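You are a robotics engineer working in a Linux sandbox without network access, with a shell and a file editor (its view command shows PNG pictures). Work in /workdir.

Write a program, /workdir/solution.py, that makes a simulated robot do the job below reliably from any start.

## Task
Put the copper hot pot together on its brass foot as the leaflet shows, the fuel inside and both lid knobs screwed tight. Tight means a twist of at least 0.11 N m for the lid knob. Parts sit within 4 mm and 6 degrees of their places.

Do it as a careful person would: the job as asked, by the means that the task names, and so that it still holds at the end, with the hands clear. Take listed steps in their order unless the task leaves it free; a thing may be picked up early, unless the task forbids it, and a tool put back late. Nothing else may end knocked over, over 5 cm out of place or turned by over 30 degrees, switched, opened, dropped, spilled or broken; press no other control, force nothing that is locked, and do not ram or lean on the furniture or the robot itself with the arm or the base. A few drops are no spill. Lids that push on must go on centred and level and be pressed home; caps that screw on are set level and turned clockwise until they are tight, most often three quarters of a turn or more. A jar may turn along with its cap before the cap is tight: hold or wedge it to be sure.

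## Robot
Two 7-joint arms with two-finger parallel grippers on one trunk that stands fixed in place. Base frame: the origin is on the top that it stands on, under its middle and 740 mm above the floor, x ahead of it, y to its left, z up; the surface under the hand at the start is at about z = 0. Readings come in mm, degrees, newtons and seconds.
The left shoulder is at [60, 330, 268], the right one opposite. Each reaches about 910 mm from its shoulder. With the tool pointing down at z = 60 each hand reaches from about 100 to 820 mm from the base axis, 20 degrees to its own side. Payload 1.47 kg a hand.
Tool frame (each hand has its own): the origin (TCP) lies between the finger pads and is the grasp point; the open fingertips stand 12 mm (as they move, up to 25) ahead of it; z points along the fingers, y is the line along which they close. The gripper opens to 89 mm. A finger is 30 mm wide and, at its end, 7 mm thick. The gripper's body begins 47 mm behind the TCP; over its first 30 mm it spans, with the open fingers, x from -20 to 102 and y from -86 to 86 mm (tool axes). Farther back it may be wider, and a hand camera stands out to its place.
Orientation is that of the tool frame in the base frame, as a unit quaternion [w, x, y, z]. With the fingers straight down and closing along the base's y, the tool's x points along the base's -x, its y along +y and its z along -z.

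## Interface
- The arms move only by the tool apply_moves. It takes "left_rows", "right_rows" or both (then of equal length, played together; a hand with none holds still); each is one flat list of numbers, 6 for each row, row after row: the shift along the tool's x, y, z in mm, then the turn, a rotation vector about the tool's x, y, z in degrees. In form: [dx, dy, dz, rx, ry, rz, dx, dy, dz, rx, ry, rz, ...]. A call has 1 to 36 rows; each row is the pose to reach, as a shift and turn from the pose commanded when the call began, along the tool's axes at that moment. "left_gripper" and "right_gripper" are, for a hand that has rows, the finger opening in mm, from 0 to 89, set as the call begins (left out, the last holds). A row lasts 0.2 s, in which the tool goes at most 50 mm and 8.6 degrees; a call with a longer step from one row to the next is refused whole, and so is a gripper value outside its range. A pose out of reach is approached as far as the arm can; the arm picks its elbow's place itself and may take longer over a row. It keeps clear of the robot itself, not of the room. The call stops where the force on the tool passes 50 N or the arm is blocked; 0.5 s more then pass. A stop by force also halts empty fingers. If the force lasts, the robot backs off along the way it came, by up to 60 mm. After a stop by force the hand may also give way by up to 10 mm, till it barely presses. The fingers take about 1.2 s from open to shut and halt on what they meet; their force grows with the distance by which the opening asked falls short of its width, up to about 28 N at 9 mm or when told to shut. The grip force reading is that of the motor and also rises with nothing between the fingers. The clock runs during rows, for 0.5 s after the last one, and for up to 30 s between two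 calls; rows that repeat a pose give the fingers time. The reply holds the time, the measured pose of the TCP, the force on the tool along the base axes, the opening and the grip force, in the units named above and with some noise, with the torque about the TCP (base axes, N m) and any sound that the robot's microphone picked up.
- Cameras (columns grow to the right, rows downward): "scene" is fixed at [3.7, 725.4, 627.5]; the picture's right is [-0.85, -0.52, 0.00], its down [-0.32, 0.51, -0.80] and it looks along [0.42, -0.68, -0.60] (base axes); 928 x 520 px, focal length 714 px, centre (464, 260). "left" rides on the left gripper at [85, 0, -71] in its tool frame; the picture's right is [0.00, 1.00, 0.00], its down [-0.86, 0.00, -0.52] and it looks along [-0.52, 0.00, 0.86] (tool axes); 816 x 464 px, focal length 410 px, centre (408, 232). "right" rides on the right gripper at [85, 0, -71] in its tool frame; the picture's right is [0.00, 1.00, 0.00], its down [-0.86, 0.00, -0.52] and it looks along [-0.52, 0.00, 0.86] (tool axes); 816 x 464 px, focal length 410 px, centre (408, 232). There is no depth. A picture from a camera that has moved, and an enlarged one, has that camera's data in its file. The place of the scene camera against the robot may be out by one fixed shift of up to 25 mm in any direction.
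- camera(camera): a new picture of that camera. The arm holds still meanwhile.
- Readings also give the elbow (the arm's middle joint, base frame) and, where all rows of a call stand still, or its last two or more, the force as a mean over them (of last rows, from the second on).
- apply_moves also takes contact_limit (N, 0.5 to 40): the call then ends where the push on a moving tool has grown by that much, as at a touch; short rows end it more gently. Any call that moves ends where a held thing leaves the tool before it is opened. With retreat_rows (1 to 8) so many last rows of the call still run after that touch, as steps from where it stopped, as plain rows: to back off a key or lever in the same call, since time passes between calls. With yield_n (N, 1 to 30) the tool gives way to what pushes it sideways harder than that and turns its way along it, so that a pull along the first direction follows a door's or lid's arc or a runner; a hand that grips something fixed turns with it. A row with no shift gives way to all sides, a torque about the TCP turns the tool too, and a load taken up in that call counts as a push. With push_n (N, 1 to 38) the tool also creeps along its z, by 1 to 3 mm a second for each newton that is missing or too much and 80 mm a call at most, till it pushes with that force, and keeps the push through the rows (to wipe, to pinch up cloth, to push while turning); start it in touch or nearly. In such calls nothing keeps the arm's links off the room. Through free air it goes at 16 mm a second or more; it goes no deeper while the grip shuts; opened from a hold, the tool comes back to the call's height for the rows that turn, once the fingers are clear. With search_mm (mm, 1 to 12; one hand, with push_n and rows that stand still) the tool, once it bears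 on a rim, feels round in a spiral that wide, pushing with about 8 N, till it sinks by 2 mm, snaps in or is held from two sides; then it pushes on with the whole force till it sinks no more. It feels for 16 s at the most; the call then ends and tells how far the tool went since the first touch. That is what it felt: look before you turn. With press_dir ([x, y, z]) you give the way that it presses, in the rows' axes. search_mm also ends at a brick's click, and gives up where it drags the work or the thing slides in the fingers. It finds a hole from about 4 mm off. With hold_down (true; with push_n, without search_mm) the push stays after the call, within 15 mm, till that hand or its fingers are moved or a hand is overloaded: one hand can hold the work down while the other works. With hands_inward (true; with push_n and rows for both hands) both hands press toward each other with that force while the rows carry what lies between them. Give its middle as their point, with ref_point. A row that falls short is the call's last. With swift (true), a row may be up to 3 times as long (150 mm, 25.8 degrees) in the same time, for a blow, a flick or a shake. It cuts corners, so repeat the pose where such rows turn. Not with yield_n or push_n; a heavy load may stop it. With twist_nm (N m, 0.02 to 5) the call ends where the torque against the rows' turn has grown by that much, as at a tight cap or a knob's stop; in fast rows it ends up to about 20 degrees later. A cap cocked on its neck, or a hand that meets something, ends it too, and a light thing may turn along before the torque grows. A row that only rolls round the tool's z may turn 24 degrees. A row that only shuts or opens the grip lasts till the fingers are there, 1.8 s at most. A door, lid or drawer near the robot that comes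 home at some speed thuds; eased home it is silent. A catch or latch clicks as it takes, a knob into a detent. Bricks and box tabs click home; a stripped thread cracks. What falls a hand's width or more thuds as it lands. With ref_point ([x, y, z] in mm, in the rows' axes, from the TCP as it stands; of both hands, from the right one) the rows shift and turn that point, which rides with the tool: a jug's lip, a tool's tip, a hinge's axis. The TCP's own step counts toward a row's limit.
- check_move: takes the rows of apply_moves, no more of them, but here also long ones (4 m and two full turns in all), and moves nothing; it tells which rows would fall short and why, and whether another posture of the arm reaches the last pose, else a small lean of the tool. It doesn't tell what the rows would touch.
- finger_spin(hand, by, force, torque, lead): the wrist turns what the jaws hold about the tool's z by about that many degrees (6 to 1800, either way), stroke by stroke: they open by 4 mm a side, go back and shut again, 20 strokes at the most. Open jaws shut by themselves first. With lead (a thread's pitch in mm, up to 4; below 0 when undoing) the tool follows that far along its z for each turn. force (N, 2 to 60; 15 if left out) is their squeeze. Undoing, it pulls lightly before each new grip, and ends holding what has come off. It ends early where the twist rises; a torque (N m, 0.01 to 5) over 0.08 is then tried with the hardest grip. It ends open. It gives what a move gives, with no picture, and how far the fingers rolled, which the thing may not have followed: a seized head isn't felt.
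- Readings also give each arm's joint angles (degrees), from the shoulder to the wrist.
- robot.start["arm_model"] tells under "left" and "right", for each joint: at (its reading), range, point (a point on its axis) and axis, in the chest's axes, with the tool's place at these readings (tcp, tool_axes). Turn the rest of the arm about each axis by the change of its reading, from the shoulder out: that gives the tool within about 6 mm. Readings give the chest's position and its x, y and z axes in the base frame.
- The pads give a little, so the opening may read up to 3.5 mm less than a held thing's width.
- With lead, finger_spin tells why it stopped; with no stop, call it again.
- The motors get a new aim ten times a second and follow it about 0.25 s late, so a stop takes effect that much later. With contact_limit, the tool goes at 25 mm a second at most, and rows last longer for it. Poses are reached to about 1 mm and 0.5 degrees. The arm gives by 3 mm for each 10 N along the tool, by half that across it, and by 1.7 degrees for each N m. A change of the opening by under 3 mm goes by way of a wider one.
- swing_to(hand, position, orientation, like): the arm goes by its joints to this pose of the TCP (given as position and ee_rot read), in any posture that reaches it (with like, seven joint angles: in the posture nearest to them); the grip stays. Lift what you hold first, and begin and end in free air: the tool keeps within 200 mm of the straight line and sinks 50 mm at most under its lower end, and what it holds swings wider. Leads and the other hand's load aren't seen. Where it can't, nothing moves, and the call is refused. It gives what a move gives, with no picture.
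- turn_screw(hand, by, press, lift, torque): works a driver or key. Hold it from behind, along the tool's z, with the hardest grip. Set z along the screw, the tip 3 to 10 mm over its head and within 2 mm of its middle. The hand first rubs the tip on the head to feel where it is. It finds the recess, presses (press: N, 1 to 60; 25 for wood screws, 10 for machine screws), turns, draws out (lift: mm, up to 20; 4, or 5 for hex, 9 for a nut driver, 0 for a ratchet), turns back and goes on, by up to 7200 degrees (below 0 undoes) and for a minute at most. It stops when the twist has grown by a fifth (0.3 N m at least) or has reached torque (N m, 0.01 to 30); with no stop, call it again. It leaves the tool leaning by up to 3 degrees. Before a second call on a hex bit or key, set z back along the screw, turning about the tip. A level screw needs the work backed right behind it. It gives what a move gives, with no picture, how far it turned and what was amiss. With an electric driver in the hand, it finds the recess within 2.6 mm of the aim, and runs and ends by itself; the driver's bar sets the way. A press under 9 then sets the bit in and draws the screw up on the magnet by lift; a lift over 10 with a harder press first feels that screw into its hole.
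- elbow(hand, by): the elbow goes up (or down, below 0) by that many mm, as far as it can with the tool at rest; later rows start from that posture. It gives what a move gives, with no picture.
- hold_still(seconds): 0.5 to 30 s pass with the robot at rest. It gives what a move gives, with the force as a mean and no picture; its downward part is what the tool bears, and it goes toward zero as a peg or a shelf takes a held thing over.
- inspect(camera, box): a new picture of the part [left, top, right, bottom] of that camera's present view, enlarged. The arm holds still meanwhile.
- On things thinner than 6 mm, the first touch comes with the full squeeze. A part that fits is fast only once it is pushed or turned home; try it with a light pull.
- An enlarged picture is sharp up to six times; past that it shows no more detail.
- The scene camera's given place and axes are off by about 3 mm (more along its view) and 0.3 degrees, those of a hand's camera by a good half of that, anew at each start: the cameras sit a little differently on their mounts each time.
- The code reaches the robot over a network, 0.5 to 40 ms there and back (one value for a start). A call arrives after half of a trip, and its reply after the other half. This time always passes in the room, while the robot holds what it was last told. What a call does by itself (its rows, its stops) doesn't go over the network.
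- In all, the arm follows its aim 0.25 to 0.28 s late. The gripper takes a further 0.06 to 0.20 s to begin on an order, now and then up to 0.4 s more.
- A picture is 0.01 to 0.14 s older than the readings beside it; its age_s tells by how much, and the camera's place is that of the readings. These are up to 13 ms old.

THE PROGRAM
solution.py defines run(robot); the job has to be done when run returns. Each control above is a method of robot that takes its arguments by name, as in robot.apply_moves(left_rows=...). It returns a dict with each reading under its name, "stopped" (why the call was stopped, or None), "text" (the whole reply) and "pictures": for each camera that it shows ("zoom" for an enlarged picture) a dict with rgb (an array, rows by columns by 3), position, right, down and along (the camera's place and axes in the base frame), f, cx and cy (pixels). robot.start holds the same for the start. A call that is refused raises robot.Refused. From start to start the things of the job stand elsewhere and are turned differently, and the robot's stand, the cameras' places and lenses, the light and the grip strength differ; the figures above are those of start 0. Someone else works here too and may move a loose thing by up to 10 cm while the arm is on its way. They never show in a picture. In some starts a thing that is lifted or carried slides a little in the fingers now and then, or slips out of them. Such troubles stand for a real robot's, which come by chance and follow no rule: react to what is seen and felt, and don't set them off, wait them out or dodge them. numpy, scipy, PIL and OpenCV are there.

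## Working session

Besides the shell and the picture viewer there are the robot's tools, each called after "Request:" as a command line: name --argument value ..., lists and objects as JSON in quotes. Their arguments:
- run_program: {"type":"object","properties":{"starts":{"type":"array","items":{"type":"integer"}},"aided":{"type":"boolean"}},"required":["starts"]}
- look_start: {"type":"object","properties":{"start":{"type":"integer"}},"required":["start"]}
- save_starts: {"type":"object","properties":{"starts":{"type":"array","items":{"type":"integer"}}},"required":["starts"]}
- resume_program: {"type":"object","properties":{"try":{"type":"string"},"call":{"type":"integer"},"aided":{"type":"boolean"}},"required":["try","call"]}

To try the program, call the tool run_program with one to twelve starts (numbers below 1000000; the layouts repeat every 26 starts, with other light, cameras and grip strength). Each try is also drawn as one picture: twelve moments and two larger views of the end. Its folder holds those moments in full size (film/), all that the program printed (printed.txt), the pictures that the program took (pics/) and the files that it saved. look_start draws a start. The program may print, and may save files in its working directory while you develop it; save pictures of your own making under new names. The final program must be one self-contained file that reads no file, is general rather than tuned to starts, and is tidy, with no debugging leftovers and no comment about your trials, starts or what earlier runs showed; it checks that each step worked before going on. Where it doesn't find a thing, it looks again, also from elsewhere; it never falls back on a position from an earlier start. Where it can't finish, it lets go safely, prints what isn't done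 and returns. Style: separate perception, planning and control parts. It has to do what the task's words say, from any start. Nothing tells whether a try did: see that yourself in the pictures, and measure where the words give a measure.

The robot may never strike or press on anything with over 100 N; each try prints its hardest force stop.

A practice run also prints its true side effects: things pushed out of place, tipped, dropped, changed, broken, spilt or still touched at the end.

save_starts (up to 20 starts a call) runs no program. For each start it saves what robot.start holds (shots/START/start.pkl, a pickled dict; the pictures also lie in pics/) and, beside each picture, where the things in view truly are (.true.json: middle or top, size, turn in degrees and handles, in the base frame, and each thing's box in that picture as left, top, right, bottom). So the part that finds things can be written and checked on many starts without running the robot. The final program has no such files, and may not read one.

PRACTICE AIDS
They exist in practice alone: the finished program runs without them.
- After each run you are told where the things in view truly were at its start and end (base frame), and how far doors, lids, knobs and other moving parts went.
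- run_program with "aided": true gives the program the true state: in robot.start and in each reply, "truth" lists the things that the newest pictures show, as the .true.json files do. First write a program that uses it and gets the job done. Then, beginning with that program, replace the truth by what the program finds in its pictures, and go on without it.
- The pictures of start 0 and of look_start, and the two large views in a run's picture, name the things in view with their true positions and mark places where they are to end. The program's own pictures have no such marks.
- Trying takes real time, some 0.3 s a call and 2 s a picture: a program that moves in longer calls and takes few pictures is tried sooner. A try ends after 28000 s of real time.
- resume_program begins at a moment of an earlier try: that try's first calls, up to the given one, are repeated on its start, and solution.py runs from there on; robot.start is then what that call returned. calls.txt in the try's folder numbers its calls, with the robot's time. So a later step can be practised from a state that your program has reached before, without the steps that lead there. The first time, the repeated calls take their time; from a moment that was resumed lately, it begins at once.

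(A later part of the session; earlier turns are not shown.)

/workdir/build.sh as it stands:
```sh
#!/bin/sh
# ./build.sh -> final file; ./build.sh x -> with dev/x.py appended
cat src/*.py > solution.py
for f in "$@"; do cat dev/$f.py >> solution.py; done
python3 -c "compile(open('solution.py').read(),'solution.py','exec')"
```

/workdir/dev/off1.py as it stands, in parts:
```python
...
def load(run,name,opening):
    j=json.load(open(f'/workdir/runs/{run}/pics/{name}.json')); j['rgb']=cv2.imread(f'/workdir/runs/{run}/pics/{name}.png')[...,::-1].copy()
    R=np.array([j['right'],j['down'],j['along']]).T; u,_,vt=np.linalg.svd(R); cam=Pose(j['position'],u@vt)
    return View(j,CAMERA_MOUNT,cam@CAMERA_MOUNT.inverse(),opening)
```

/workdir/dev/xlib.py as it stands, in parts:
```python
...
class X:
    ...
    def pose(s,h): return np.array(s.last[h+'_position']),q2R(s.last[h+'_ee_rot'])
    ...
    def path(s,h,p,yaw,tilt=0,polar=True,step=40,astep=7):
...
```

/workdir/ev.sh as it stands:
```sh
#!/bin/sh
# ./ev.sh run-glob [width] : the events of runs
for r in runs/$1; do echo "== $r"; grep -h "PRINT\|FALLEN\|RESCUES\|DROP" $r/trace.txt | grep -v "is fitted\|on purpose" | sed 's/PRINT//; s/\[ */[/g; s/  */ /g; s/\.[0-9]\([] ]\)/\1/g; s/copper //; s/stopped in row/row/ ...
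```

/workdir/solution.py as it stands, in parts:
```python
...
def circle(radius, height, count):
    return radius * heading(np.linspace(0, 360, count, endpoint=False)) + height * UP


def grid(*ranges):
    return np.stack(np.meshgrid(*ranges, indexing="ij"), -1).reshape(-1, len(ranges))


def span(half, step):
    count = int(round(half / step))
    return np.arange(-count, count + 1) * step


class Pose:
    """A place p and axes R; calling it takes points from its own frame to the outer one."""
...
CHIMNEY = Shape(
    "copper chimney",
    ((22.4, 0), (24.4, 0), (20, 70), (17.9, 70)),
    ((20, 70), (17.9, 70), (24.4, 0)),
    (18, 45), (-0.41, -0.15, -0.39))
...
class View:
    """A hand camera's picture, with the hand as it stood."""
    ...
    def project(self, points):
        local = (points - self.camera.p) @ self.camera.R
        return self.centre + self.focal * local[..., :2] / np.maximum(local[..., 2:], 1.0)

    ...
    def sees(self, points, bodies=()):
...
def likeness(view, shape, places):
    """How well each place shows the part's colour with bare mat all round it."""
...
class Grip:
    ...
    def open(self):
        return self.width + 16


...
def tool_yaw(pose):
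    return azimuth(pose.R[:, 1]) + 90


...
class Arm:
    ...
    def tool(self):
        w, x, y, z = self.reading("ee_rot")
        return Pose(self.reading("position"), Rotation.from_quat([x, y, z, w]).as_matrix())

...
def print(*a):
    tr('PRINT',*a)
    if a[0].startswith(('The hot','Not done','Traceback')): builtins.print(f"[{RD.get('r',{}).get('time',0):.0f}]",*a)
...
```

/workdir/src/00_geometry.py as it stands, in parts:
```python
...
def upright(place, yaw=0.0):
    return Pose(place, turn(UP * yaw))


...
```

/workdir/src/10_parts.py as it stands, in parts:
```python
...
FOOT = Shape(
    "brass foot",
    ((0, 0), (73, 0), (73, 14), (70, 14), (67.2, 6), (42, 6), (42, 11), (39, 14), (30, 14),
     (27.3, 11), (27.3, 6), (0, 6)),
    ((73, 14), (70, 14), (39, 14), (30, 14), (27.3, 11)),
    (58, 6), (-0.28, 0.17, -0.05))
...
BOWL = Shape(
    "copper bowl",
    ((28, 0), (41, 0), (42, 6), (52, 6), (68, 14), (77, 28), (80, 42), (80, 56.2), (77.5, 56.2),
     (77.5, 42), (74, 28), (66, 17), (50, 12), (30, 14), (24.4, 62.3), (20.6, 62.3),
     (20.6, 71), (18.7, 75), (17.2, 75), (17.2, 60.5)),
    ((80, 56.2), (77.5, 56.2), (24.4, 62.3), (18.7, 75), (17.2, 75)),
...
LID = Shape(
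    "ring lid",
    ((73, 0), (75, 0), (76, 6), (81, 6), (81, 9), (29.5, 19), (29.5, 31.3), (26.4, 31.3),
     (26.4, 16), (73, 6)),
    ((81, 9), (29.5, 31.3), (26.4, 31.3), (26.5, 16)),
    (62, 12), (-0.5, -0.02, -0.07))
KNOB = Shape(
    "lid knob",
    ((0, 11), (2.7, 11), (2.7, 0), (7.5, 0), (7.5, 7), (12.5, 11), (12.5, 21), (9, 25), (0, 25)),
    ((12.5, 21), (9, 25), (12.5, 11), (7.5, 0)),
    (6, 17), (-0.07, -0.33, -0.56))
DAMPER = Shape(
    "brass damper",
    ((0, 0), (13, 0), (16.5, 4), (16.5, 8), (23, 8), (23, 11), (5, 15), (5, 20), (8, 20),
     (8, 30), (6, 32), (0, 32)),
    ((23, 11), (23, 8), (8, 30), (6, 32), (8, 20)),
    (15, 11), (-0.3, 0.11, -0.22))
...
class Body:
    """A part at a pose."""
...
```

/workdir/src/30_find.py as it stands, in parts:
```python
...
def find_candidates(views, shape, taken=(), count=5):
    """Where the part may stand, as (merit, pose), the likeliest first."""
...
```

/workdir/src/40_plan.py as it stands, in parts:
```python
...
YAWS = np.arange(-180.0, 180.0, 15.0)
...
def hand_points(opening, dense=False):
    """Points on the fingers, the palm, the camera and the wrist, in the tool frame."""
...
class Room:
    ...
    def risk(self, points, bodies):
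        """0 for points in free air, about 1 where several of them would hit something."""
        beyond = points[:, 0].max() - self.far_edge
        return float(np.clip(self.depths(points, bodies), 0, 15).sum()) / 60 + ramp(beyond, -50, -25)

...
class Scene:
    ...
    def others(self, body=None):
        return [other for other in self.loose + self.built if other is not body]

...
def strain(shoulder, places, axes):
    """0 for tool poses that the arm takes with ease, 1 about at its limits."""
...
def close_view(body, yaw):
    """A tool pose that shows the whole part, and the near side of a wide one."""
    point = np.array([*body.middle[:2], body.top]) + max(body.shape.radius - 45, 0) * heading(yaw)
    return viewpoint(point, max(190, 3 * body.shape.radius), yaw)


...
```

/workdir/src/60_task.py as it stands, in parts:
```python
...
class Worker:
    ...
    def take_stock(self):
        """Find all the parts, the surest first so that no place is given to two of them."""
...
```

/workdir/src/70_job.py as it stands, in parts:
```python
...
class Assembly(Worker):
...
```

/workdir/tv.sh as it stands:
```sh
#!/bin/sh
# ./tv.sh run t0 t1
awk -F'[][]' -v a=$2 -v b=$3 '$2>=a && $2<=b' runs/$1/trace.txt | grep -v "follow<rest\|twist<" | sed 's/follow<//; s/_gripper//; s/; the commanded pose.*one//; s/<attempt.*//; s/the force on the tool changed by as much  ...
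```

Request:
run_program --starts '[2005,2007,2008,2011]' --aided true

```text
start 2005: the program ran to its end; ended at 717 s after 575 calls; force stops 0; side effects: none; picture: runs/026_start2005/film.png
truly, at the start (base frame, mm): brass foot middle [221.0, 383.0, 7.0], turned -93.0 degrees; fuel cup middle [379.0, 562.0, 11.0], turned 75.0 degrees; fuel tablet middle [253.0, 549.0, 9.0], turned -2.0 degrees; vented stand middle [408.0, 670.0, 29.0], turned 82.0 degrees; copper bowl middle [101.0, 591.0, 38.0], turned 121.0 degrees; copper chimney middle [340.0, 235.0, 35.0], turned -25.0 degrees; ring lid middle [201.0, 90.0, 16.0], turned -180.0 degrees; brass damper middle [441.0, 216.0, 16.0], turned -79.0 degrees; lid knob middle [376.0, 435.0, 13.0], turned -94.0 degrees; lid knob middle [358.0, 115.0, 13.0], turned -82.0 degrees; slotted divider middle [296.0, -36.0, 37.0], turned 0.0 degrees; bitter melon ring middle [106.0, 858.0, 13.0], turned 90.0 degrees; slotted divider middle [296.0, -71.0, 37.0], turned 0.0 degrees; bitter melon ring middle [179.0, 858.0, 13.0], turned 107.0 degrees; slotted divider middle [296.0, -106.0, 37.0], turned 0.0 degrees; pierced corn round middle [106.0, 932.0, 17.0], turned 90.0 degrees
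truly, at the end (base frame, mm): brass foot middle [221.0, 383.0, 7.0], turned -93.0 degrees; fuel cup middle [221.0, 384.0, 17.0], turned 119.0 degrees; vented stand middle [221.0, 382.0, 35.0], turned -163.0 degrees; copper bowl middle [222.0, 382.0, 94.0], turned 104.0 degrees; copper chimney middle [222.0, 383.0, 153.0], turned 18.0 degrees; ring lid middle [222.0, 382.0, 122.0], turned -76.0 degrees; brass damper middle [221.0, 383.0, 196.0], turned -48.0 degrees; lid knob middle [237.0, 319.0, 128.0], turned 170.0 degrees; lid knob middle [206.0, 445.0, 128.0], turned 171.0 degrees; square pot middle [296.0, -325.0, 32.0], turned -90.0 degrees
[717] The hot pot is together.

start 2007: the program ran to its end; ended at 672 s after 516 calls; force stops 0; side effects: none; picture: runs/026_start2007/film.png
truly, at the start (base frame, mm): brass foot middle [277.0, 83.0, 7.0], turned -68.0 degrees; fuel cup middle [425.0, 227.0, 11.0], turned 103.0 degrees; fuel tablet middle [466.0, 154.0, 9.0], turned -178.0 degrees; vented stand middle [454.0, 322.0, 29.0], turned 87.0 degrees; copper bowl middle [245.0, 307.0, 38.0], turned 32.0 degrees; copper chimney middle [436.0, -27.0, 35.0], turned 44.0 degrees; ring lid middle [288.0, -118.0, 16.0], turned -86.0 degrees; brass damper middle [427.0, -152.0, 16.0], turned -71.0 degrees; lid knob middle [494.0, -136.0, 13.0], turned -95.0 degrees; lid knob middle [455.0, -291.0, 13.0], turned 43.0 degrees; copper pot leaflet middle [635.0, 82.0, 133.0], turned -88.0 degrees; bitter melon ring middle [375.0, 508.0, 13.0], turned 141.0 degrees; bitter melon ring middle [303.0, 508.0, 13.0], turned 124.0 degrees; slotted divider middle [346.0, -386.0, 37.0], turned 0.0 degrees; bitter melon ring middle [229.0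, 508.0, 13.0], turned 107.0 degrees; pierced corn round middle [375.0, 582.0, 17.0], turned 141.0 degrees
truly, at the end (base frame, mm): brass foot middle [277.0, 83.0, 7.0], turned -68.0 degrees; copper bowl middle [279.0, 84.0, 94.0], turned -35.0 degrees; copper chimney middle [278.0, 84.0, 153.0], turned 42.0 degrees; ring lid middle [279.0, 84.0, 122.0], turned -34.0 degrees; brass damper middle [278.0, 83.0, 196.0], turned -72.0 degrees; lid knob middle [333.0, 48.0, 128.0], turned -73.0 degrees; lid knob middle [225.0, 120.0, 128.0], turned -171.0 degrees; pierced corn round middle [229.0, 582.0, 17.0], turned 107.0 degrees; pierced corn round middle [303.0, 582.0, 17.0], turned 124.0 degrees; bitter melon ring middle [229.0, 508.0, 13.0], turned 107.0 degrees; food tray middle [266.0, 545.0, 6.0], turned -90.0 degrees; slotted divider middle [346.0, -492.0, 37.0], turned 0.0 degrees; square pot middle [346.0, -675.0, 32.0], turned -90.0 degrees; bitter melon ring middle [303.0, 508.0, 13.0], turned 124.0 degrees; pierced corn round middle [375.0, 582.0, 17.0], turned 141.0 degrees; slotted divider middle [346.0, -456.0, 37.0], turned 0.0 degrees
[672] The hot pot is together.

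start 2008: the program ran to its end; ended at 779 s after 842 calls; force stops 0; side effects: none; picture: runs/026_start2008/film.png
truly, at the start (base frame, mm): brass foot middle [234.0, 46.0, 7.0], turned 76.0 degrees; fuel cup middle [468.0, 159.0, 11.0], turned 68.0 degrees; fuel tablet middle [422.0, 84.0, 9.0], turned 87.0 degrees; vented stand middle [442.0, 308.0, 29.0], turned -77.0 degrees; copper bowl middle [237.0, 261.0, 38.0], turned 166.0 degrees; copper chimney middle [559.0, -226.0, 35.0], turned -97.0 degrees; ring lid middle [271.0, -211.0, 16.0], turned 97.0 degrees; brass damper middle [430.0, -69.0, 16.0], turned 176.0 degrees; lid knob middle [418.0, -1.0, 13.0], turned -82.0 degrees; lid knob middle [347.0, -90.0, 13.0], turned -169.0 degrees; copper pot leaflet middle [630.0, 70.0, 133.0], turned -90.0 degrees; bitter melon ring middle [375.0, 508.0, 13.0], turned 141.0 degrees; bitter melon ring middle [302.0, 508.0, 13.0], turned 124.0 degrees; slotted divider middle [346.0, -386.0, 37.0], turned 0.0 degrees; slotted divider middle [346.0, -421.0, 37.0], turned 0.0 degrees; pierced corn round middle [375.0, 582.0, 17.0], turned 141.0 degrees
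truly, at the end (base frame, mm): brass foot middle [234.0, 46.0, 7.0], turned 76.0 degrees; fuel cup middle [234.0, 48.0, 17.0], turned 38.0 degrees; fuel tablet middle [234.0, 47.0, 19.0], turned 58.0 degrees; vented stand middle [235.0, 47.0, 35.0], turned -121.0 degrees; copper bowl middle [234.0, 47.0, 94.0], turned 149.0 degrees; copper chimney middle [234.0, 47.0, 153.0], turned -38.0 degrees; ring lid middle [234.0, 46.0, 122.0], turned 148.0 degrees; brass damper middle [233.0, 46.0, 196.0], turned 161.0 degrees; lid knob middle [179.0, 80.0, 128.0], turned 145.0 degrees; lid knob middle [290.0, 12.0, 128.0], turned 109.0 degrees; pierced corn round middle [229.0, 582.0, 17.0], turned 107.0 degrees; pierced corn round middle [156.0, 582.0, 17.0], turned 90.0 degrees; bitter melon ring middle [229.0, 508.0, 13.0], turned 107.0 degrees; food tray middle [266.0, 545.0, 6.0], turned -90.0 degrees; bitter melon ring middle [156.0, 508.0, 13.0], turned 90.0 degrees; slotted divider middle [346.0, -491.0, 37.0], turned 0.0 degrees
[779] The hot pot is together.

start 2011: the program ran to its end; ended at 2438 s after 1603 calls; force stops 0; side effects: none; picture: runs/026_start2011/film.png
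truly, at the start (base frame, mm): brass foot middle [338.0, 256.0, 7.0], turned -92.0 degrees; fuel cup middle [482.0, 309.0, 11.0], turned 99.0 degrees; fuel tablet middle [353.0, 392.0, 9.0], turned -92.0 degrees; vented stand middle [403.0, 503.0, 29.0], turned 106.0 degrees; copper bowl middle [207.0, 546.0, 38.0], turned 160.0 degrees; copper chimney middle [238.0, 125.0, 35.0], turned -173.0 degrees; ring lid middle [330.0, -34.0, 16.0], turned -9.0 degrees; brass damper middle [313.0, 118.0, 16.0], turned 7.0 degrees; lid knob middle [456.0, -35.0, 13.0], turned -118.0 degrees; lid knob middle [390.0, 108.0, 13.0], turned -119.0 degrees; copper pot leaflet middle [634.0, 278.0, 133.0], turned -91.0 degrees; bitter melon ring middle [375.0, 708.0, 13.0], turned 141.0 degrees; bitter melon ring middle [302.0, 708.0, 13.0], turned 124.0 degrees; bitter melon ring middle [229.0, 708.0, 13.0], turned 107.0 degrees; slotted divider middle [346.0, -186.0, 37.0], turned 0.0 degrees; food tray middle [266.0, 745.0, 6.0], turned -90.0 degrees
truly, at the end (base frame, mm): brass foot middle [338.0, 256.0, 7.0], turned -92.0 degrees; fuel cup middle [338.0, 256.0, 17.0], turned 99.0 degrees; vented stand middle [338.0, 256.0, 35.0], turned 60.0 degrees; copper bowl middle [339.0, 256.0, 94.0], turned 75.0 degrees; copper chimney middle [112.0, -239.0, 23.0], turned -70.0 degrees; ring lid middle [330.0, -34.0, 16.0], turned -9.0 degrees; brass damper middle [328.0, 115.0, 16.0], turned 15.0 degrees; lid knob middle [456.0, -35.0, 13.0], turned -118.0 degrees; lid knob middle [390.0, 108.0, 13.0], turned -119.0 degrees; bitter melon ring middle [229.0, 708.0, 13.0], turned 107.0 degrees; bitter melon ring middle [156.0, 708.0, 13.0], turned 90.0 degrees; bitter melon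 ring middle [302.0, 708.0, 13.0], turned 124.0 degrees; food tray middle [266.0, 745.0, 6.0], turned -90.0 degrees; pierced corn round middle [229.0, 782.0, 17.0], turned 107.0 degrees; pierced corn round middle [156.0, 782.0, 17.0], turned 90.0 degrees; bitter melon ring middle [375.0, 708.0, 13.0], turned 141.0 degrees
[2438] Not done: copper chimney, ring lid, lid knob, lid knob, brass damper. Given up because no place to look from is in reach.
```

```bash
cd /workdir && ./ev.sh '026_*' 190 | grep -v "hot pot is" | uniq | head -80; grep -h "TEST" runs/026_*/trace.txt
```

```text
== runs/026_start2005
[154] The bowl is not where it was.
[263] Setback: the ring lid does not sit right.
[275] FALLEN 0 [45, 46, 47] ring lid at [220 381 122] reach 64 -> [221 382 121. ] tilt 0 sup 0.75 cpu 10 truth [([221.0, 383.0, 122], 0)]
[325] TEST lifts_off False
[442] The knob is tight at 0.19 N m.
[597] The knob is tight at 0.17 N m.
[603] TEST pretend not home
[603] Setback: the knob is not down on the lid.
[616] FALLEN 1 [64, 65, 66] lid knob at [232 318 127] reach 24 -> [232 317 127] tilt 0 sup 0.90 cpu 25 truth [([233.0, 318.0, 128], 0), ([207.0, 445.0, 128], 0)]
[657] The knob is tight at 0.18 N m.
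== runs/026_start2007
[284] TEST lifts_off False
[399] The knob is tight at 0.20 N m.
[539] The knob is tight at 0.17 N m.
[545] TEST pretend not home
[545] Setback: the knob is not down on the lid.
[558] FALLEN 0 [53, 54, 55] lid knob at [333 48. 127] reach 24 -> [333. 48. 128.] tilt 0 sup 0.91 cpu 35 truth [([333.0, 48.0, 128], 0), ([223.0, 117.0, 128], 0)]
[616] The knob is tight at 0.18 N m.
== runs/026_start2008
[177] Setback: the fittings of the bowl cannot be made out.
[198] Setback: the fittings of the bowl cannot be made out.
[218] Setback: the fittings of the bowl cannot be made out.
[238] Setback: the fittings of the bowl cannot be made out.
[260] Setback: the fittings of the bowl cannot be made out.
[399] TEST lifts_off False
[509] The knob is tight at 0.18 N m.
[650] The knob is tight at 0.17 N m.
[656] TEST pretend not home
[656] Setback: the knob is not down on the lid.
[669] FALLEN 0 [95, 96, 97] lid knob at [291 14 127. ] reach 24 -> [291 14 127] tilt 1 sup 0.89 cpu 27 truth [([178.0, 78.0, 128], 0), ([292.0, 15.0, 128], 0)]
[723] The knob is tight at 0.20 N m.
== runs/026_start2011
[113] Setback: the fuel tablet has slipped out of the fingers.
[126] FALLEN 0 [20, 21, 22] fuel tablet at [337 256 17] reach 28 -> [337 256 26] tilt 0 sup 0.00 cpu 1 truth [([355.0, 338.0, 17], 31)]
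[141] FALLEN 1 [24, 25, 26] fuel tablet at [351 337 8] reach 28 -> [355 338. 16] tilt 31 sup 0.91 cpu 4 truth [([355.0, 338.0, 17], 31)]
[141] Moving the fuel tablet to a free place; it is tilted by 31 degrees.
[141] RESCUES 200 [('l', '0 w39 lean 16 rest 0.0'), ('l', '0 w39 lean 16 rest 0.0')] cpu 0
[235] Setback: row 8 (left hand): the held thing left the tool.
[273] Setback: the fittings of the bowl cannot be made out.
[325] Setback: row 9 (left hand): the held thing left the tool.
[346] FALLEN 2 [62, 63, 64] chimney at [334. 188. 35.] reach 41 -> [344 222 73] tilt 116 sup 0.39 cpu 7 truth [([112.0, -239.0, 23], 94)]
[369] FALLEN 3 [65, 66, 67, 68] chimney at [338. 256 65] reach 131 -> [343 234 90] tilt 32 sup 0.24 cpu 22 truth [([112.0, -239.0, 23], 94)]
[407] FALLEN 4 [69, 70, 71, 72] chimney at [330 -34 15] reach 139 -> [389 -16 44] tilt 1 sup 0.20 cpu 11 truth [([112.0, -239.0, 23], 94)]
[466] FALLEN 5 [79, 80, 81] chimney at [319. 77 35. ] reach 41 -> [341 104 40] tilt 32 sup 0.03 cpu 7 truth [([112.0, -239.0, 23], 94)]
[466] Setback: no place to look from is in reach.
[512] FALLEN 6 [84, 85, 86, 87] chimney at [338. 256 65] reach 131 -> [342 239 109] tilt 43 sup 0.23 cpu 22 truth [([112.0, -239.0, 23], 94)]
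[555] FALLEN 7 [88, 89, 90, 91] chimney at [330 -34 15] reach 139 -> [344 -57. 68] tilt 142 sup 0.19 cpu 15 truth [([112.0, -239.0, 23], 94)]
[615] FALLEN 8 [98, 99, 100] chimney at [375. 11. 35.] reach 41 -> [343 -18 37] tilt 123 sup 0.31 cpu 7 truth [([112.0, -239.0, 23], 94)]
[635] FALLEN 9 [101, 102, 103] chimney at [394 171 35. ] reach 41 -> [386 200 139. ] tilt 59 sup 0.40 cpu 8 truth [([112.0, -239.0, 23], 94)]
[692] FALLEN 10 [110, 111, 112] chimney at [284. 335 35. ] reach 41 -> [307 333 117] tilt 107 sup 0.31 cpu 7 truth [([112.0, -239.0, 23], 94)]
[712] FALLEN 11 [113, 114, 115] chimney at [319. 339 35. ] reach 41 -> [329 303 54] tilt 122 sup 0.38 cpu 7 truth [([112.0, -239.0, 23], 94)]
[755] Setback: no place to look from is in reach.
[792] FALLEN 12 [125, 126, 127, 128] chimney at [338. 256 65] reach 131 -> [344 234 92] tilt 35 sup 0.23 cpu 22 truth [([112.0, -239.0, 23], 94)]
[830] FALLEN 13 [129, 130, 131, 132] chimney at [330 -34 15] reach 139 -> [313 -31 38] tilt 145 sup 0.14 cpu 8 truth [([112.0, -239.0, 23], 94)]
[881] FALLEN 14 [139, 140, 141] chimney at [364 53 35. ] reach 41 -> [372 7 35] tilt 68 sup 0.26 cpu 5 truth [([112.0, -239.0, 23], 94)]
[899] FALLEN 15 [142, 143, 144] chimney at [368. -85. 35.] reach 41 -> [329 -92 46] tilt 18 sup 0.28 cpu 6 truth [([112.0, -239.0, 23], 94)]
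[950] FALLEN 16 [151, 152, 153] chimney at [355. 317. 35.] reach 41 -> [341 271 91] tilt 129 sup 0.42 cpu 7 truth [([112.0, -239.0, 23], 94)]
[950] Setback: no place to look from is in reach.
[993] FALLEN 17 [156, 157, 158, 159] chimney at [338. 256 65] reach 131 -> [351 257 100] tilt 165 sup 0.29 cpu 21 truth [([112.0, -239.0, 23], 94)]
[1032] FALLEN 18 [160, 161, 162, 163] chimney at [330 -34 15] reach 139 -> [336 -58 52. ] tilt 47 sup 0.16 cpu 9 truth [([112.0, -239.0, 23], 94)]
[1113] FALLEN 19 [176, 177, 178] chimney at [365. 173. 35.] reach 41 -> [336 204 97. ] tilt 100 sup 0.34 cpu 7 truth [([112.0, -239.0, 23], 94)]
[1149] Setback: no place to look from is in reach.
[1179] FALLEN 20 [187, 188, 189, 190] chimney at [338. 256 65] reach 131 -> [348 230 92] tilt 42 sup 0.23 cpu 29 truth [([112.0, -239.0, 23], 94)]
[1225] FALLEN 21 [191, 192, 193, 194] chimney at [330 -34 15] reach 139 -> [389 -64 43] tilt 174 sup 0.19 cpu 10 truth [([112.0, -239.0, 23], 94)]
[1321] Setback: no place to look from is in reach.
[1356] FALLEN 22 [215, 216, 217, 218] chimney at [338. 256 65] reach 131 -> [350. 243 86. ] tilt 51 sup 0.17 cpu 26 truth [([112.0, -239.0, 23], 94)]
[1401] FALLEN 23 [219, 220, 221, 222] chimney at [330 -34 15] reach 139 -> [385 -69 46. ] tilt 179 sup 0.17 cpu 8 truth [([112.0, -239.0, 23], 94)]
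[1510] FALLEN 24 [241, 242, 243] chimney at [278 313. 35. ] reach 41 -> [303 281 47] tilt 44 sup 0.33 cpu 6 truth [([112.0, -239.0, 23], 94)]
[1510] Setback: the chimney is not to be found.
[1543] FALLEN 25 [246, 247, 248] chimney at [252. 233. 35.] reach 41 -> [288 251 57. ] tilt 65 sup 0.36 cpu 7 truth [([112.0, -239.0, 23], 94)]
[1568] FALLEN 26 [249, 250, 251, 252] chimney at [338. 256 65] reach 131 -> [343 258 86] tilt 170 sup 0.40 cpu 22 truth [([112.0, -239.0, 23], 94)]
[1600] FALLEN 27 [253, 254, 255] chimney at [343 258 86] reach 41 -> [344 234 92] tilt 35 sup 0.43 cpu 8 truth [([112.0, -239.0, 23], 94)]
[1625] FALLEN 28 [256, 257, 258, 259] chimney at [330 -34 15] reach 139 -> [331 -95 35] tilt 174 sup 0.16 cpu 10 truth [([112.0, -239.0, 23], 94)]
[1681] FALLEN 29 [266, 267, 268] chimney at [319. 76. 35.] reach 41 -> [326 88 41] tilt 34 sup 0.02 cpu 8 truth [([112.0, -239.0, 23], 94)]
[1681] Setback: no place to look from is in reach.
[1715] FALLEN 30 [271, 272, 273] chimney at [329. 194. 35.] reach 41 -> [330. 227 74] tilt 118 sup 0.29 cpu 10 truth [([112.0, -239.0, 23], 94)]
[1747] FALLEN 31 [274, 275, 276, 277] chimney at [338. 256 65] reach 131 -> [344 234. 92] tilt 35 sup 0.27 cpu 27 truth [([112.0, -239.0, 23], 94)]
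[1793] FALLEN 32 [278, 279, 280, 281] chimney at [330 -34 15] reach 139 -> [344 118 24. ] tilt 100 sup 0.03 cpu 10 truth [([112.0, -239.0, 23], 94)]
[1849] FALLEN 33 [288, 289, 290] chimney at [375. 12 35. ] reach 41 -> [394 -15 46] tilt 2 sup 0.30 cpu 6 truth [([112.0, -239.0, 23], 94)]
[ 325.0] PRINT TEST lifts_off False
[ 603.9] PRINT TEST pretend not home
[ 284.8] PRINT TEST lifts_off False
[ 545.9] PRINT TEST pretend not home
[ 399.2] PRINT TEST lifts_off False
[ 656.6] PRINT TEST pretend not home
```

```bash
cd /workdir && cat > dev/lv.py <<'EOF'
import sys,pickle,glob; sys.path.insert(0,'/workdir')
from solution import *
np.set_printoptions(precision=1,suppress=True,linewidth=200)
def log(run):
    LOG,FITS=pickle.load(open(f'/workdir/runs/{run}/log.pkl','rb'))
    def view(i):
        e=LOG[i]; v=View(dict(rgb=cv2.imdecode(e[1],1),f=e[2],cx=e[3][0],cy=e[3][1]),Pose(),Pose(e[6],e[7]),e[8]); v.camera=Pose(e[4],e[5]); v.who=e[0]; return v
    return view,len(LOG),FITS
def sheet(ims,cols,scale=.5,path='/workdir/v/a.png'):
    ims=[cv2.resize(i,None,fx=scale,fy=scale,interpolation=cv2.INTER_AREA) for i in ims]; ims+= [0*ims[0]]*(-len(ims)%cols)
    cv2.imwrite(path,np.vstack([np.hstack(ims[i:i+cols]) for i in range(0,len(ims),cols)]))
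EOF
cat > /tmp/a.py <<'EOF'
exec(open('/workdir/dev/lv.py').read())
view,n,_=log('026_start2011'); P=np.array([[112.,-239,23]]); ims=[]
for i in range(58,112):
    v=view(i)
    if v.sees(P)[0]:
        print(v.who,v.tool.p,round(tool_yaw(v.tool)),v.project(P)[0], likeness(v,CHIMNEY,P*(1,1,0)+grid(span(21,7),span(21,7),[0])).max().round(2))
        im=v.rgb[...,::-1].copy(); cv2.circle(im,v.project(P)[0].astype(int).tolist(),50,(0,255,255),1); cv2.putText(im,str(i),(5,30),0,1,(0,255,255),2); ims.append(im)
sheet(ims[:6],2,.8)
EOF
python3 /tmp/a.py; ./tv.sh 026_start2011 318 330 230
```

```text
[ 318.1] look 59 look_at<grip<pick
[ 318.1] fit_standing 59 copper chimney guess [237.9 124.6 0.5] -> [238.5 124.4 0.6] yaw 0.0 tilt 0.0 sup 1.00 n 146
[ 320.4] mv l 8 {'contact_limit': 4} -> [238.8 124.5 76.2] yaw 240 J7 -73 w 58.2 F [0.1, 0.2, -0.1] Tz 0.0 lower<grip<pick J [ 45 -22 3 167 2 35 -73]
[ 322.3] mv l 1 {'left': 0.0} -> [238.7 124.6 76.3] yaw 240 J7 -73 w 43.1 F [-0.6, -0.3, 0.3] Tz 0.0 set_fingers<grip<pick J [ 45 -22 3 167 2 35 -73]
[ 323.2] mv l 2 {} -> [238.1 124.6 92.7] yaw 240 J7 -73 w 43.1 F [-0.7, 0.8, -1.2] Tz 0.01 move<line<rise J [ 45 -26 3 166 2 39 -73]
[ 325.6] mv l 10 {} -> [318.5 215.4 222.7] yaw 262 J7 -71 w 0.0 F [0.9, 0.2, 0.2] Tz 0.02 stopped in row 9 (left hand): the held thing left the tool move<travel<seat J [ 31 -38 -6 151 -3 67 -70]
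[ 325.6] PRINT Setback: stopped in row 9 (left hand): the held thing left the tool.
[ 326.7] mv l 1 {'left': 14.0} -> [318.3 214.6 222.7] yaw 262 J7 -71 w 14.0 F [-0.1, 0.2, 0.0] Tz -0.04 set_fingers<free_hands<build J [ 31 -38 -6 151 -3 67 -70]
[ 328.1] mv l 4 {} -> [317.6 213.5 282.3] yaw 262 J7 -71 w 14.0 F [0.3, 0.2, 0.2] Tz -0.01 free_hands<build<run J [ 31 -39 -5 142 -3 77 -70]
```

View /workdir/v/a.png

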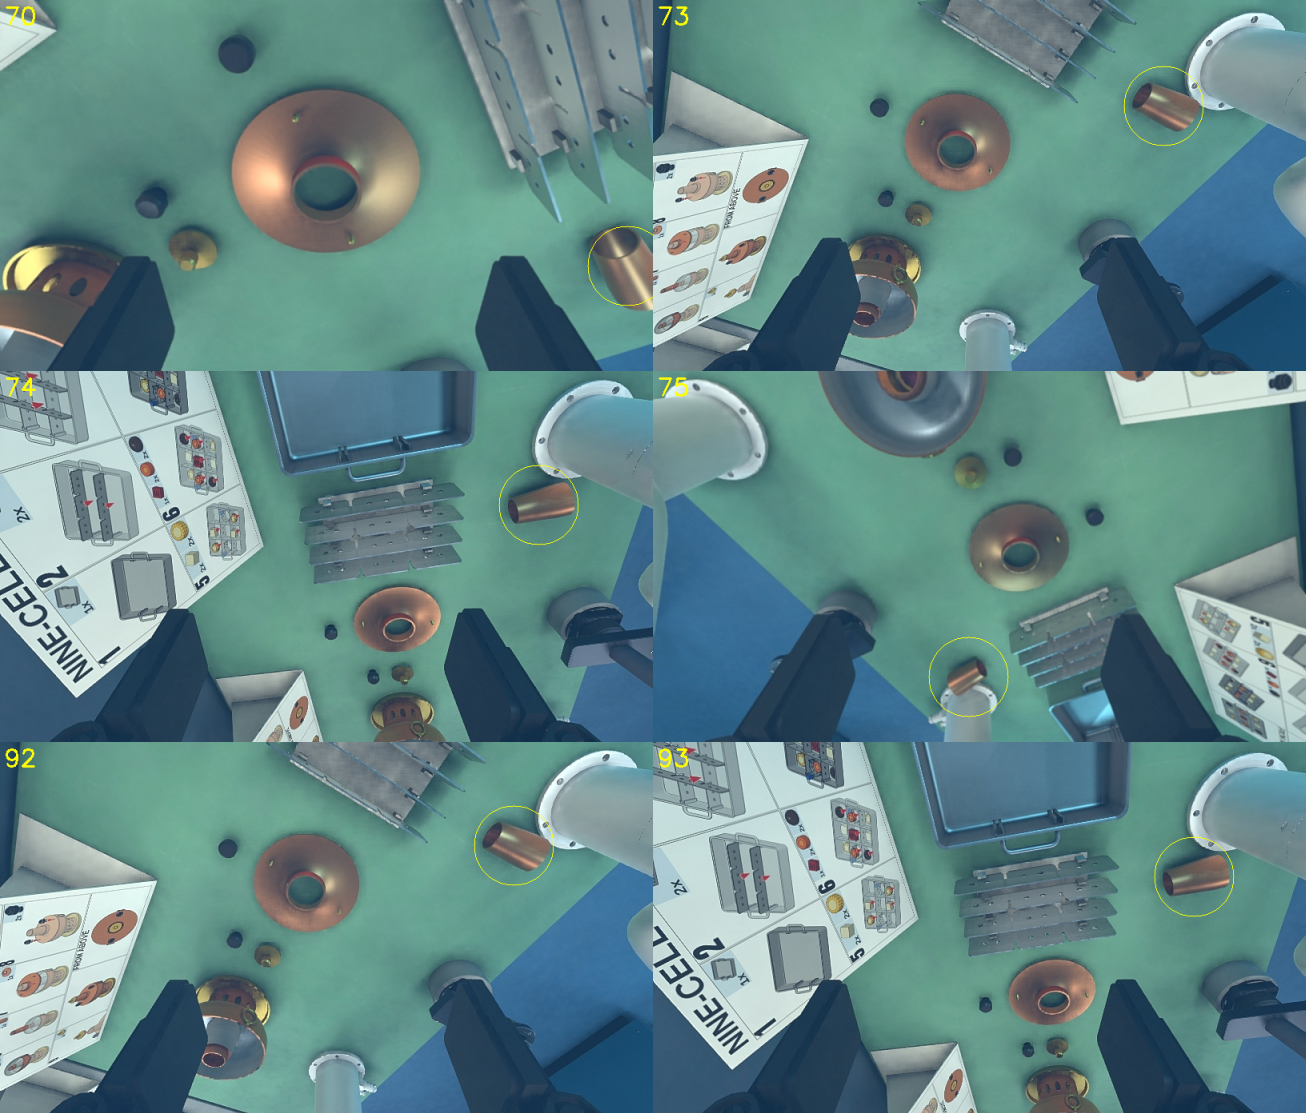

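```bash
cd /workdir && ./build.sh; rm -f trace.txt; for s in 2008 2011; do grep -E "fit_yaw.*bowl|look .*(measure_yaw|examine)|PRINT.*fitt| check " runs/026_start$s/trace.txt | awk -F'[][]' '($2>150 && $2<290)' | sed 's/guess.*-> //; s/copper bowl//; s/cpu.*//' | grep -v look | cut -c1-150 | uniq | head -42; done
```

```text
[ 152.9] PRINT The vented stand is fitted.
[ 159.3]   check r row 11: the arm would meet the other arm; short by 61.0 mm and 7.0 degrees; no clear postu
[ 159.3]   check r row 10: the arm would meet the other arm; short by 55.0 mm and 7.0 degrees; no clear postu
[ 159.3]   check r row 11: the arm would meet the other arm; short by 44.0 mm and 5.0 degrees; no clear postu
[ 159.3]   check r row 10: the arm would meet the other arm; short by 42.0 mm and 6.0 degrees; no clear postu
[ 159.3]   check r row 11: the arm would meet the other arm; short by 22.0 mm and 2.0 degrees; no clear postu
[ 167.8]   fit_yaw 26  [237.2 260.7  -0.3] yaw -14.1 tilt 0.0 sup 0.52 n 48 
[ 167.8]   check r row 1: the arm would meet the other arm; short by 24.0 mm and 19.0 degrees; no clear postu
[ 167.8]   check r row 1: the arm would meet the other arm; short by 34.0 mm and 26.0 degrees; no clear postu
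[ 167.8]   check r row 1: the arm would meet the other arm; short by 18.0 mm and 29.0 degrees; another postur
[ 167.8]   check r row 1: the arm would meet the other arm; short by 32.0 mm and 26.0 degrees; no clear postu
[ 167.8]   check r row 1: the arm would meet the other arm; short by 14.0 mm and 11.0 degrees; no clear postu
[ 167.8]   check r row 1: the arm would meet the other arm; short by 17.0 mm and 32.0 degrees; another postur
[ 167.8]   check r row 1: the arm would meet the other arm; short by 19.0 mm and 28.0 degrees; another postur
[ 170.5]   fit_yaw 27  [237.5 260.9  -0. ] yaw -13.8 tilt 0.0 sup 0.48 n 48 
[ 170.5]   check r row 1: the arm would meet the other arm; short by 22.0 mm and 18.0 degrees; no clear postu
[ 170.5]   check r row 1: the arm would meet the other arm; short by 33.0 mm and 25.0 degrees; no clear postu
[ 170.5]   check r row 1: the arm would meet the other arm; short by 17.0 mm and 29.0 degrees; another postur
[ 170.5]   check r row 1: the arm would meet the other arm; short by 31.0 mm and 25.0 degrees; no clear postu
[ 170.5]   check r row 1: the arm would meet the other arm; short by 14.0 mm and 10.0 degrees; no clear postu
[ 170.5]   check r row 1: the arm would meet the other arm; short by 16.0 mm and 31.0 degrees; another postur
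[ 170.5]   check r row 1: the arm would meet the other arm; short by 18.0 mm and 27.0 degrees; another postur
[ 173.0]   fit_yaw 28  [237.3 260.7   0. ] yaw -13.8 tilt 0.0 sup 0.44 n 48 
[ 173.0]   check r row 1: the arm would meet the other arm; short by 23.0 mm and 18.0 degrees; no clear postu
[ 173.0]   check r row 1: the arm would meet the other arm; short by 33.0 mm and 25.0 degrees; no clear postu
[ 173.0]   check r row 1: the arm would meet the other arm; short by 17.0 mm and 28.0 degrees; another postur
[ 173.0]   check r row 1: the arm would meet the other arm; short by 31.0 mm and 25.0 degrees; no clear postu
[ 173.0]   check r row 1: the arm would meet the other arm; short by 14.0 mm and 10.0 degrees; no clear postu
[ 173.0]   check r row 1: the arm would meet the other arm; short by 16.0 mm and 31.0 degrees; another postur
[ 173.0]   check r row 1: the arm would meet the other arm; short by 18.0 mm and 27.0 degrees; another postur
[ 175.4]   fit_yaw 29  [237.3 260.7   0. ] yaw -13.7 tilt 0.0 sup 0.48 n 48 
[ 175.4]   check r row 1: the arm would meet the other arm; short by 22.0 mm and 18.0 degrees; no clear postu
[ 175.4]   check r row 1: the arm would meet the other arm; short by 33.0 mm and 25.0 degrees; no clear postu
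[ 175.4]   check r row 1: the arm would meet the other arm; short by 17.0 mm and 28.0 degrees; another postur
[ 175.4]   check r row 1: the arm would meet the other arm; short by 31.0 mm and 25.0 degrees; no clear postu
[ 175.4]   check r row 1: the arm would meet the other arm; short by 13.0 mm and 10.0 degrees; no clear postu
[ 175.4]   check r row 1: the arm would meet the other arm; short by 16.0 mm and 31.0 degrees; another postur
[ 175.4]   check r row 1: the arm would meet the other arm; short by 18.0 mm and 27.0 degrees; another postur
[ 177.8] PRINT Setback: the fittings of the  cannot be made out.
[ 184.8]   check r row 2: the arm would meet the other arm; short by 94.0 mm and 6.0 degrees; no clear postur
[ 184.8]   check r row 2: the arm would meet the other arm; short by 48.0 mm and 7.0 degrees; no clear postur
[ 184.8]   check r row 2: the arm would meet the other arm; short by 122.0 mm and 0.0 degrees; no clear postu
[ 196.1] PRINT The fuel tablet is fitted.
[ 220.6] PRINT The vented stand is fitted.
[ 225.1]   fit_yaw 38  [206.8 545.9  -0.2] yaw -20.3 tilt 0.0 sup 0.54 n 48 
[ 254.3]   fit_yaw 45  [231.7 519.   -0.1] yaw -33.7 tilt 0.0 sup 0.42 n 48 
[ 260.1]   fit_yaw 46  [232.2 519.   -0.2] yaw -81.4 tilt 0.0 sup 0.40 n 48 
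[ 265.3]   fit_yaw 47  [231.9 518.5  -0. ] yaw -33.7 tilt 0.0 sup 0.42 n 48 
[ 269.5]   fit_yaw 48  [232.3 518.8  -0.2] yaw -34.0 tilt 0.0 sup 0.48 n 48 
[ 273.3] PRINT Setback: the fittings of the  cannot be made out.
[ 285.6]   fit_yaw 53  [232.6 518.8  -0.2] yaw -34.0 tilt 0.0 sup 0.58 n 48 
```

```bash
cd /workdir && ./tv.sh 026_start2011 466 467 200 | cut -c1-170 | uniq | head -24; ./tv.sh 026_start2011 735 756 200 | cut -c1-200 | uniq | head -30; cat > /tmp/a.py <<'EOF'
exec(open('/workdir/dev/lv.py').read())
view,n,_=log('026_start2011')
vs=[view(i) for i in range(73,79)]
taken=[Body(s,upright([x,y,0])) for s,x,y in ((FOOT,338,256),(BOWL,338,256),(LID,330,-34),(DAMPER,328,115),(KNOB,456,-35),(KNOB,390,108))]
print([(round(m,2),p.p) for m,p in find_candidates(vs,CHIMNEY,taken)])
EOF
python3 /tmp/a.py
```

```text
[ 466.3] look 81 views_round<look_closely<search
[ 466.3] FALLEN 5 [79, 80, 81] copper chimney at [319. 77.5 35. ] reach 41 -> [341.4 104.2 40.9] tilt 32 sup 0.03
[ 466.3] check l row 2: the arm would meet the other arm; short by 53.0 mm and 9.0 degrees; no clear postur
[ 466.3] check l row 2: the arm would meet the other arm; short by 58.0 mm and 7.0 degrees; no clear postur
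[ 466.3] check l row 3: the arm would meet the other arm; short by 130.0 mm and 26.0 degrees; no clear post
[ 466.3] check l row 2: the arm would meet the other arm; short by 60.0 mm and 4.0 degrees; no clear postur
[ 466.3] check l row 3: the arm would meet the other arm; short by 107.0 mm and 27.0 degrees; no clear post
[ 466.3] check l row 3: the arm would meet the other arm; short by 105.0 mm and 31.0 degrees; no clear post
[ 466.3] check l row 2: the arm would meet the other arm; short by 50.0 mm and 2.0 degrees; no clear postur
[ 466.3] check l row 2: the arm would meet the other arm; short by 19.0 mm and 0.0 degrees; no clear postur
[ 466.3] check l row 3: the arm would meet the other arm; short by 119.0 mm and 4.0 degrees; no clear postu
[ 466.3] check l row 3: the arm would meet the other arm; short by 115.0 mm and 9.0 degrees; no clear postu
[ 466.3] check l row 3: the arm would meet the other arm; short by 115.0 mm and 14.0 degrees; no clear post
[ 466.3] check l row 3: the arm would meet the other arm; short by 107.0 mm and 18.0 degrees; no clear post
[ 466.3] PRINT Setback: no place to look from is in reach.
[ 736.2] mv l 17 {'left': 89.0} -> [274.1 149.2 400.4] yaw 50 J7 65 w 88.7 F [0.1, 0.0, 0.4] Tz -0.04 move<travel<survey J [ -9 -44 27 119 19 100 65]
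[ 736.9] look 118 survey<leads<search
[ 739.1] mv l 8 {'left': 89.0} -> [341.7 329.6 400.4] yaw 90 J7 77 w 88.7 F [-0.5, -0.9, -0.6] Tz 0.04 move<travel<survey J [-28 -37 17 119 10 97 76]
[ 739.8] look 119 survey<leads<search
[ 742.0] mv l 8 {'left': 89.0} -> [274.8 510.2 399.7] yaw 130 J7 88 w 88.7 F [0.2, -0.2, -0.1] Tz 0.0 move<travel<survey J [-44 -35 2 120 1 95 88]
[ 742.7] look 120 survey<leads<search
[ 744.9] mv l 8 {'left': 89.0} -> [108.1 605.3 400.5] yaw 170 J7 99 w 88.7 F [-0.7, -0.8, -0.5] Tz -0.01 move<travel<survey J [-61 -37 -11 120 -6 96 98]
[ 745.6] look 121 survey<leads<search
[ 754.3] mv l 36 {'left': 89.0} -> [ 202.9 -163.4 204.6] yaw 30 J7 116 w 88.7 F [0.4, -0.1, 0.0] Tz -0.01 move<travel<go_to_view J [ 19 18 60 108 -17 63 116]
[ 755.0] look 122 views_round<look_closely<search
[ 755.0] fit_standing 122 copper chimney guess [ 151. -194.5 0. ] -> [ 162.5 -210.2 2.3] yaw 0.0 tilt 0.0 sup 0.17 n 149
[ 755.0] check l row 2: the arm would meet the other arm; short by 24.0 mm and 25.0 degrees; no clear postu
[ 755.0] check l row 2: the arm would meet the other arm; short by 38.0 mm and 38.0 degrees; no clear postu
[ 755.0] check l row 2: the arm would meet the other arm; short by 25.0 mm and 27.0 degrees; no clear postu
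[ 755.0] check l row 2: the arm would meet the other arm; short by 20.0 mm and 19.0 degrees; no clear postu
[ 755.0] check l row 2: the arm would meet the other arm; short by 34.0 mm and 36.0 degrees; no clear postu
[ 755.0] check l row 2: the arm would meet the other arm; short by 30.0 mm and 35.0 degrees; no clear postu
[ 755.0] check l row 1: the arm would meet the other arm; short by 5.0 mm and 6.0 degrees; no clear posture
[ 755.0] check l row 2: the arm would meet the other arm; short by 25.0 mm and 35.0 degrees; no clear postu
[ 755.0] check l row 1: the arm would meet the other arm; short by 3.0 mm and 5.0 degrees; no clear posture
[ 755.0] check l row 2: the arm would meet the other arm; short by 21.0 mm and 37.0 degrees; no clear postu
[ 755.0] check l row 1: the arm would meet the other arm; short by 4.0 mm and 7.0 degrees; no clear posture
[ 755.0] check l row 1: the arm would meet the other arm; short by 2.0 mm and 4.0 degrees; no clear posture
[ 755.0] PRINT Setback: no place to look from is in reach.
[(np.float64(0.19), array([319.,  76.,   0.])), (np.float64(0.18), array([ 130., -233.,    0.])), (np.float64(0.15), array([376.5,  12.5,   0. ])), (np.float64(0.11), array([317., 342.,   0.])), (np.float64(0.11), array([ 105., -244.,    0.]))]
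```

```bash
cd /workdir && ls shots | tr '\n' ' '; cat >> dev/lv.py <<'EOF'
def fake(run,layout):
    class Rb: pass
    rb=Rb(); rb.start=pickle.load(open(f'/workdir/shots/{layout}/start.pkl','rb'))
    job=Assembly(rb); view,n,F=log(run)
    job.survey=lambda *a:[view(i) for i in range(6)]
    job.take_stock(); return job,view
EOF
cat > /tmp/a.py <<'EOF'
exec(open('/workdir/dev/lv.py').read())
job,view=fake('026_start2008',6)
b=[b for b in job.scene.loose if b.shape is BOWL][0]; print(b.pose.p)
for arm in job.arms:
    print(arm.name,arm.shoulder)
    for yaw in YAWS[::2]:
        p=close_view(b,yaw); print('  ',yaw,p.p,round(float(strain(arm.shoulder,p.p,p.R)),2),round(job.scene.room.risk(p(hand_points(89)),job.scene.others()),2))
for i in range(26,30): print(view(i).tool.p,tool_yaw(view(i).tool))
EOF
python3 /tmp/a.py; grep "plan.*bowl" runs/026_start2008/trace.txt | cut -c1-170
```

```text
0 1 10 11 12 13 14 15 16 17 18 19 2 20 21 22 23 24 25 26 27 28 29 3 4 5 6 7 8 9 [236. 259.   0.]
right [  60.  -330.2  267.9]
   -180.0 [161.9 259.  209.4] 0.0 0.0
   -150.0 [171.8 221.9 209.4] 0.05 0.0
   -120.0 [198.9 194.8 209.4] 0.74 0.0
   -90.0 [236.  184.9 209.4] 0.63 0.0
   -60.0 [273.1 194.8 209.4] 0.02 0.0
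   -30.0 [300.2 221.9 209.4] 0.0 0.0
   0.0 [310.1 259.  209.4] 0.15 0.0
   30.0 [300.2 296.1 209.4] 0.5 0.0
   60.0 [273.1 323.2 209.4] 0.78 0.0
   90.0 [236.  333.1 209.4] 0.77 0.0
   120.0 [198.9 323.2 209.4] 0.46 0.0
   150.0 [171.8 296.1 209.4] 0.12 0.0
left [ 60.  329.8 267.9]
   -180.0 [161.9 259.  209.4] 2.14 0.0
   -150.0 [171.8 221.9 209.4] 0.32 0.0
   -120.0 [198.9 194.8 209.4] 0.0 0.0
   -90.0 [236.  184.9 209.4] 0.0 0.0
   -60.0 [273.1 194.8 209.4] 0.0 0.0
   -30.0 [300.2 221.9 209.4] 0.0 0.0
   0.0 [310.1 259.  209.4] 0.0 0.0
   30.0 [300.2 296.1 209.4] 0.0 0.0
   60.0 [273.1 323.2 209.4] 0.0 0.0
   90.0 [236.  333.1 209.4] 0.01 0.0
   120.0 [198.9 323.2 209.4] 0.75 0.0
   150.0 [171.8 296.1 209.4] 5.63 0.0
[172.9 222.2 215.1] 209.90701520507514
[175.6 222.3 212.8] 210.7415120669174
[175.  222.  212.7] 210.962371855647
[175.  222.  212.7] 210.962371855647
[ 159.3] plan copper bowl [236. 259.   0.] ('right', 'cost 0.37 best 0.37 yaw 165 lean 0.0 final 150 stroke 0.0', array([234.4,  45.6,  56. ])) 3456
[ 184.8] plan copper bowl [237.2 260.8  -0.2] ('right', 'cost 0.01 best 0.01 yaw -180 lean 0.0 final 165 stroke 0.0', array([234.6,  45.5,  56. ])) 3456
[ 205.3] plan copper bowl [237.6 260.5  -0.4] ('right', 'cost 0.12 best 0.12 yaw -180 lean 0.0 final -180 stroke 0.0', array([234.8,  45.7,  56. ])) 3456
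[ 225.6] plan copper bowl [237.5 260.7  -0.2] ('right', 'cost 0.22 best 0.22 yaw -165 lean 0.0 final -180 stroke 0.0', array([234.4,  45.8,  56. ])) 3456
[ 246.0] plan copper bowl [237.5 260.7  -0.4] ('right', 'cost 0.22 best 0.22 yaw 165 lean 0.0 final 150 stroke 0.0', array([234.6,  45.7,  56. ])) 3456
[ 270.4] plan copper bowl [237.6 260.6  -0.3] ('right', 'cost 0.36 best 0.36 yaw -30 lean 0.0 final 0 stroke 0.0', array([234.3,  45.8,  56. ])) 3456
[ 276.2] plan copper bowl [237.3 261.1   0.2] ('right', 'cost 0.44 best 0.44 yaw -45 lean 0.0 final 299 stroke 0.0', array([234.3,  45.8,  56. ])) 288
```

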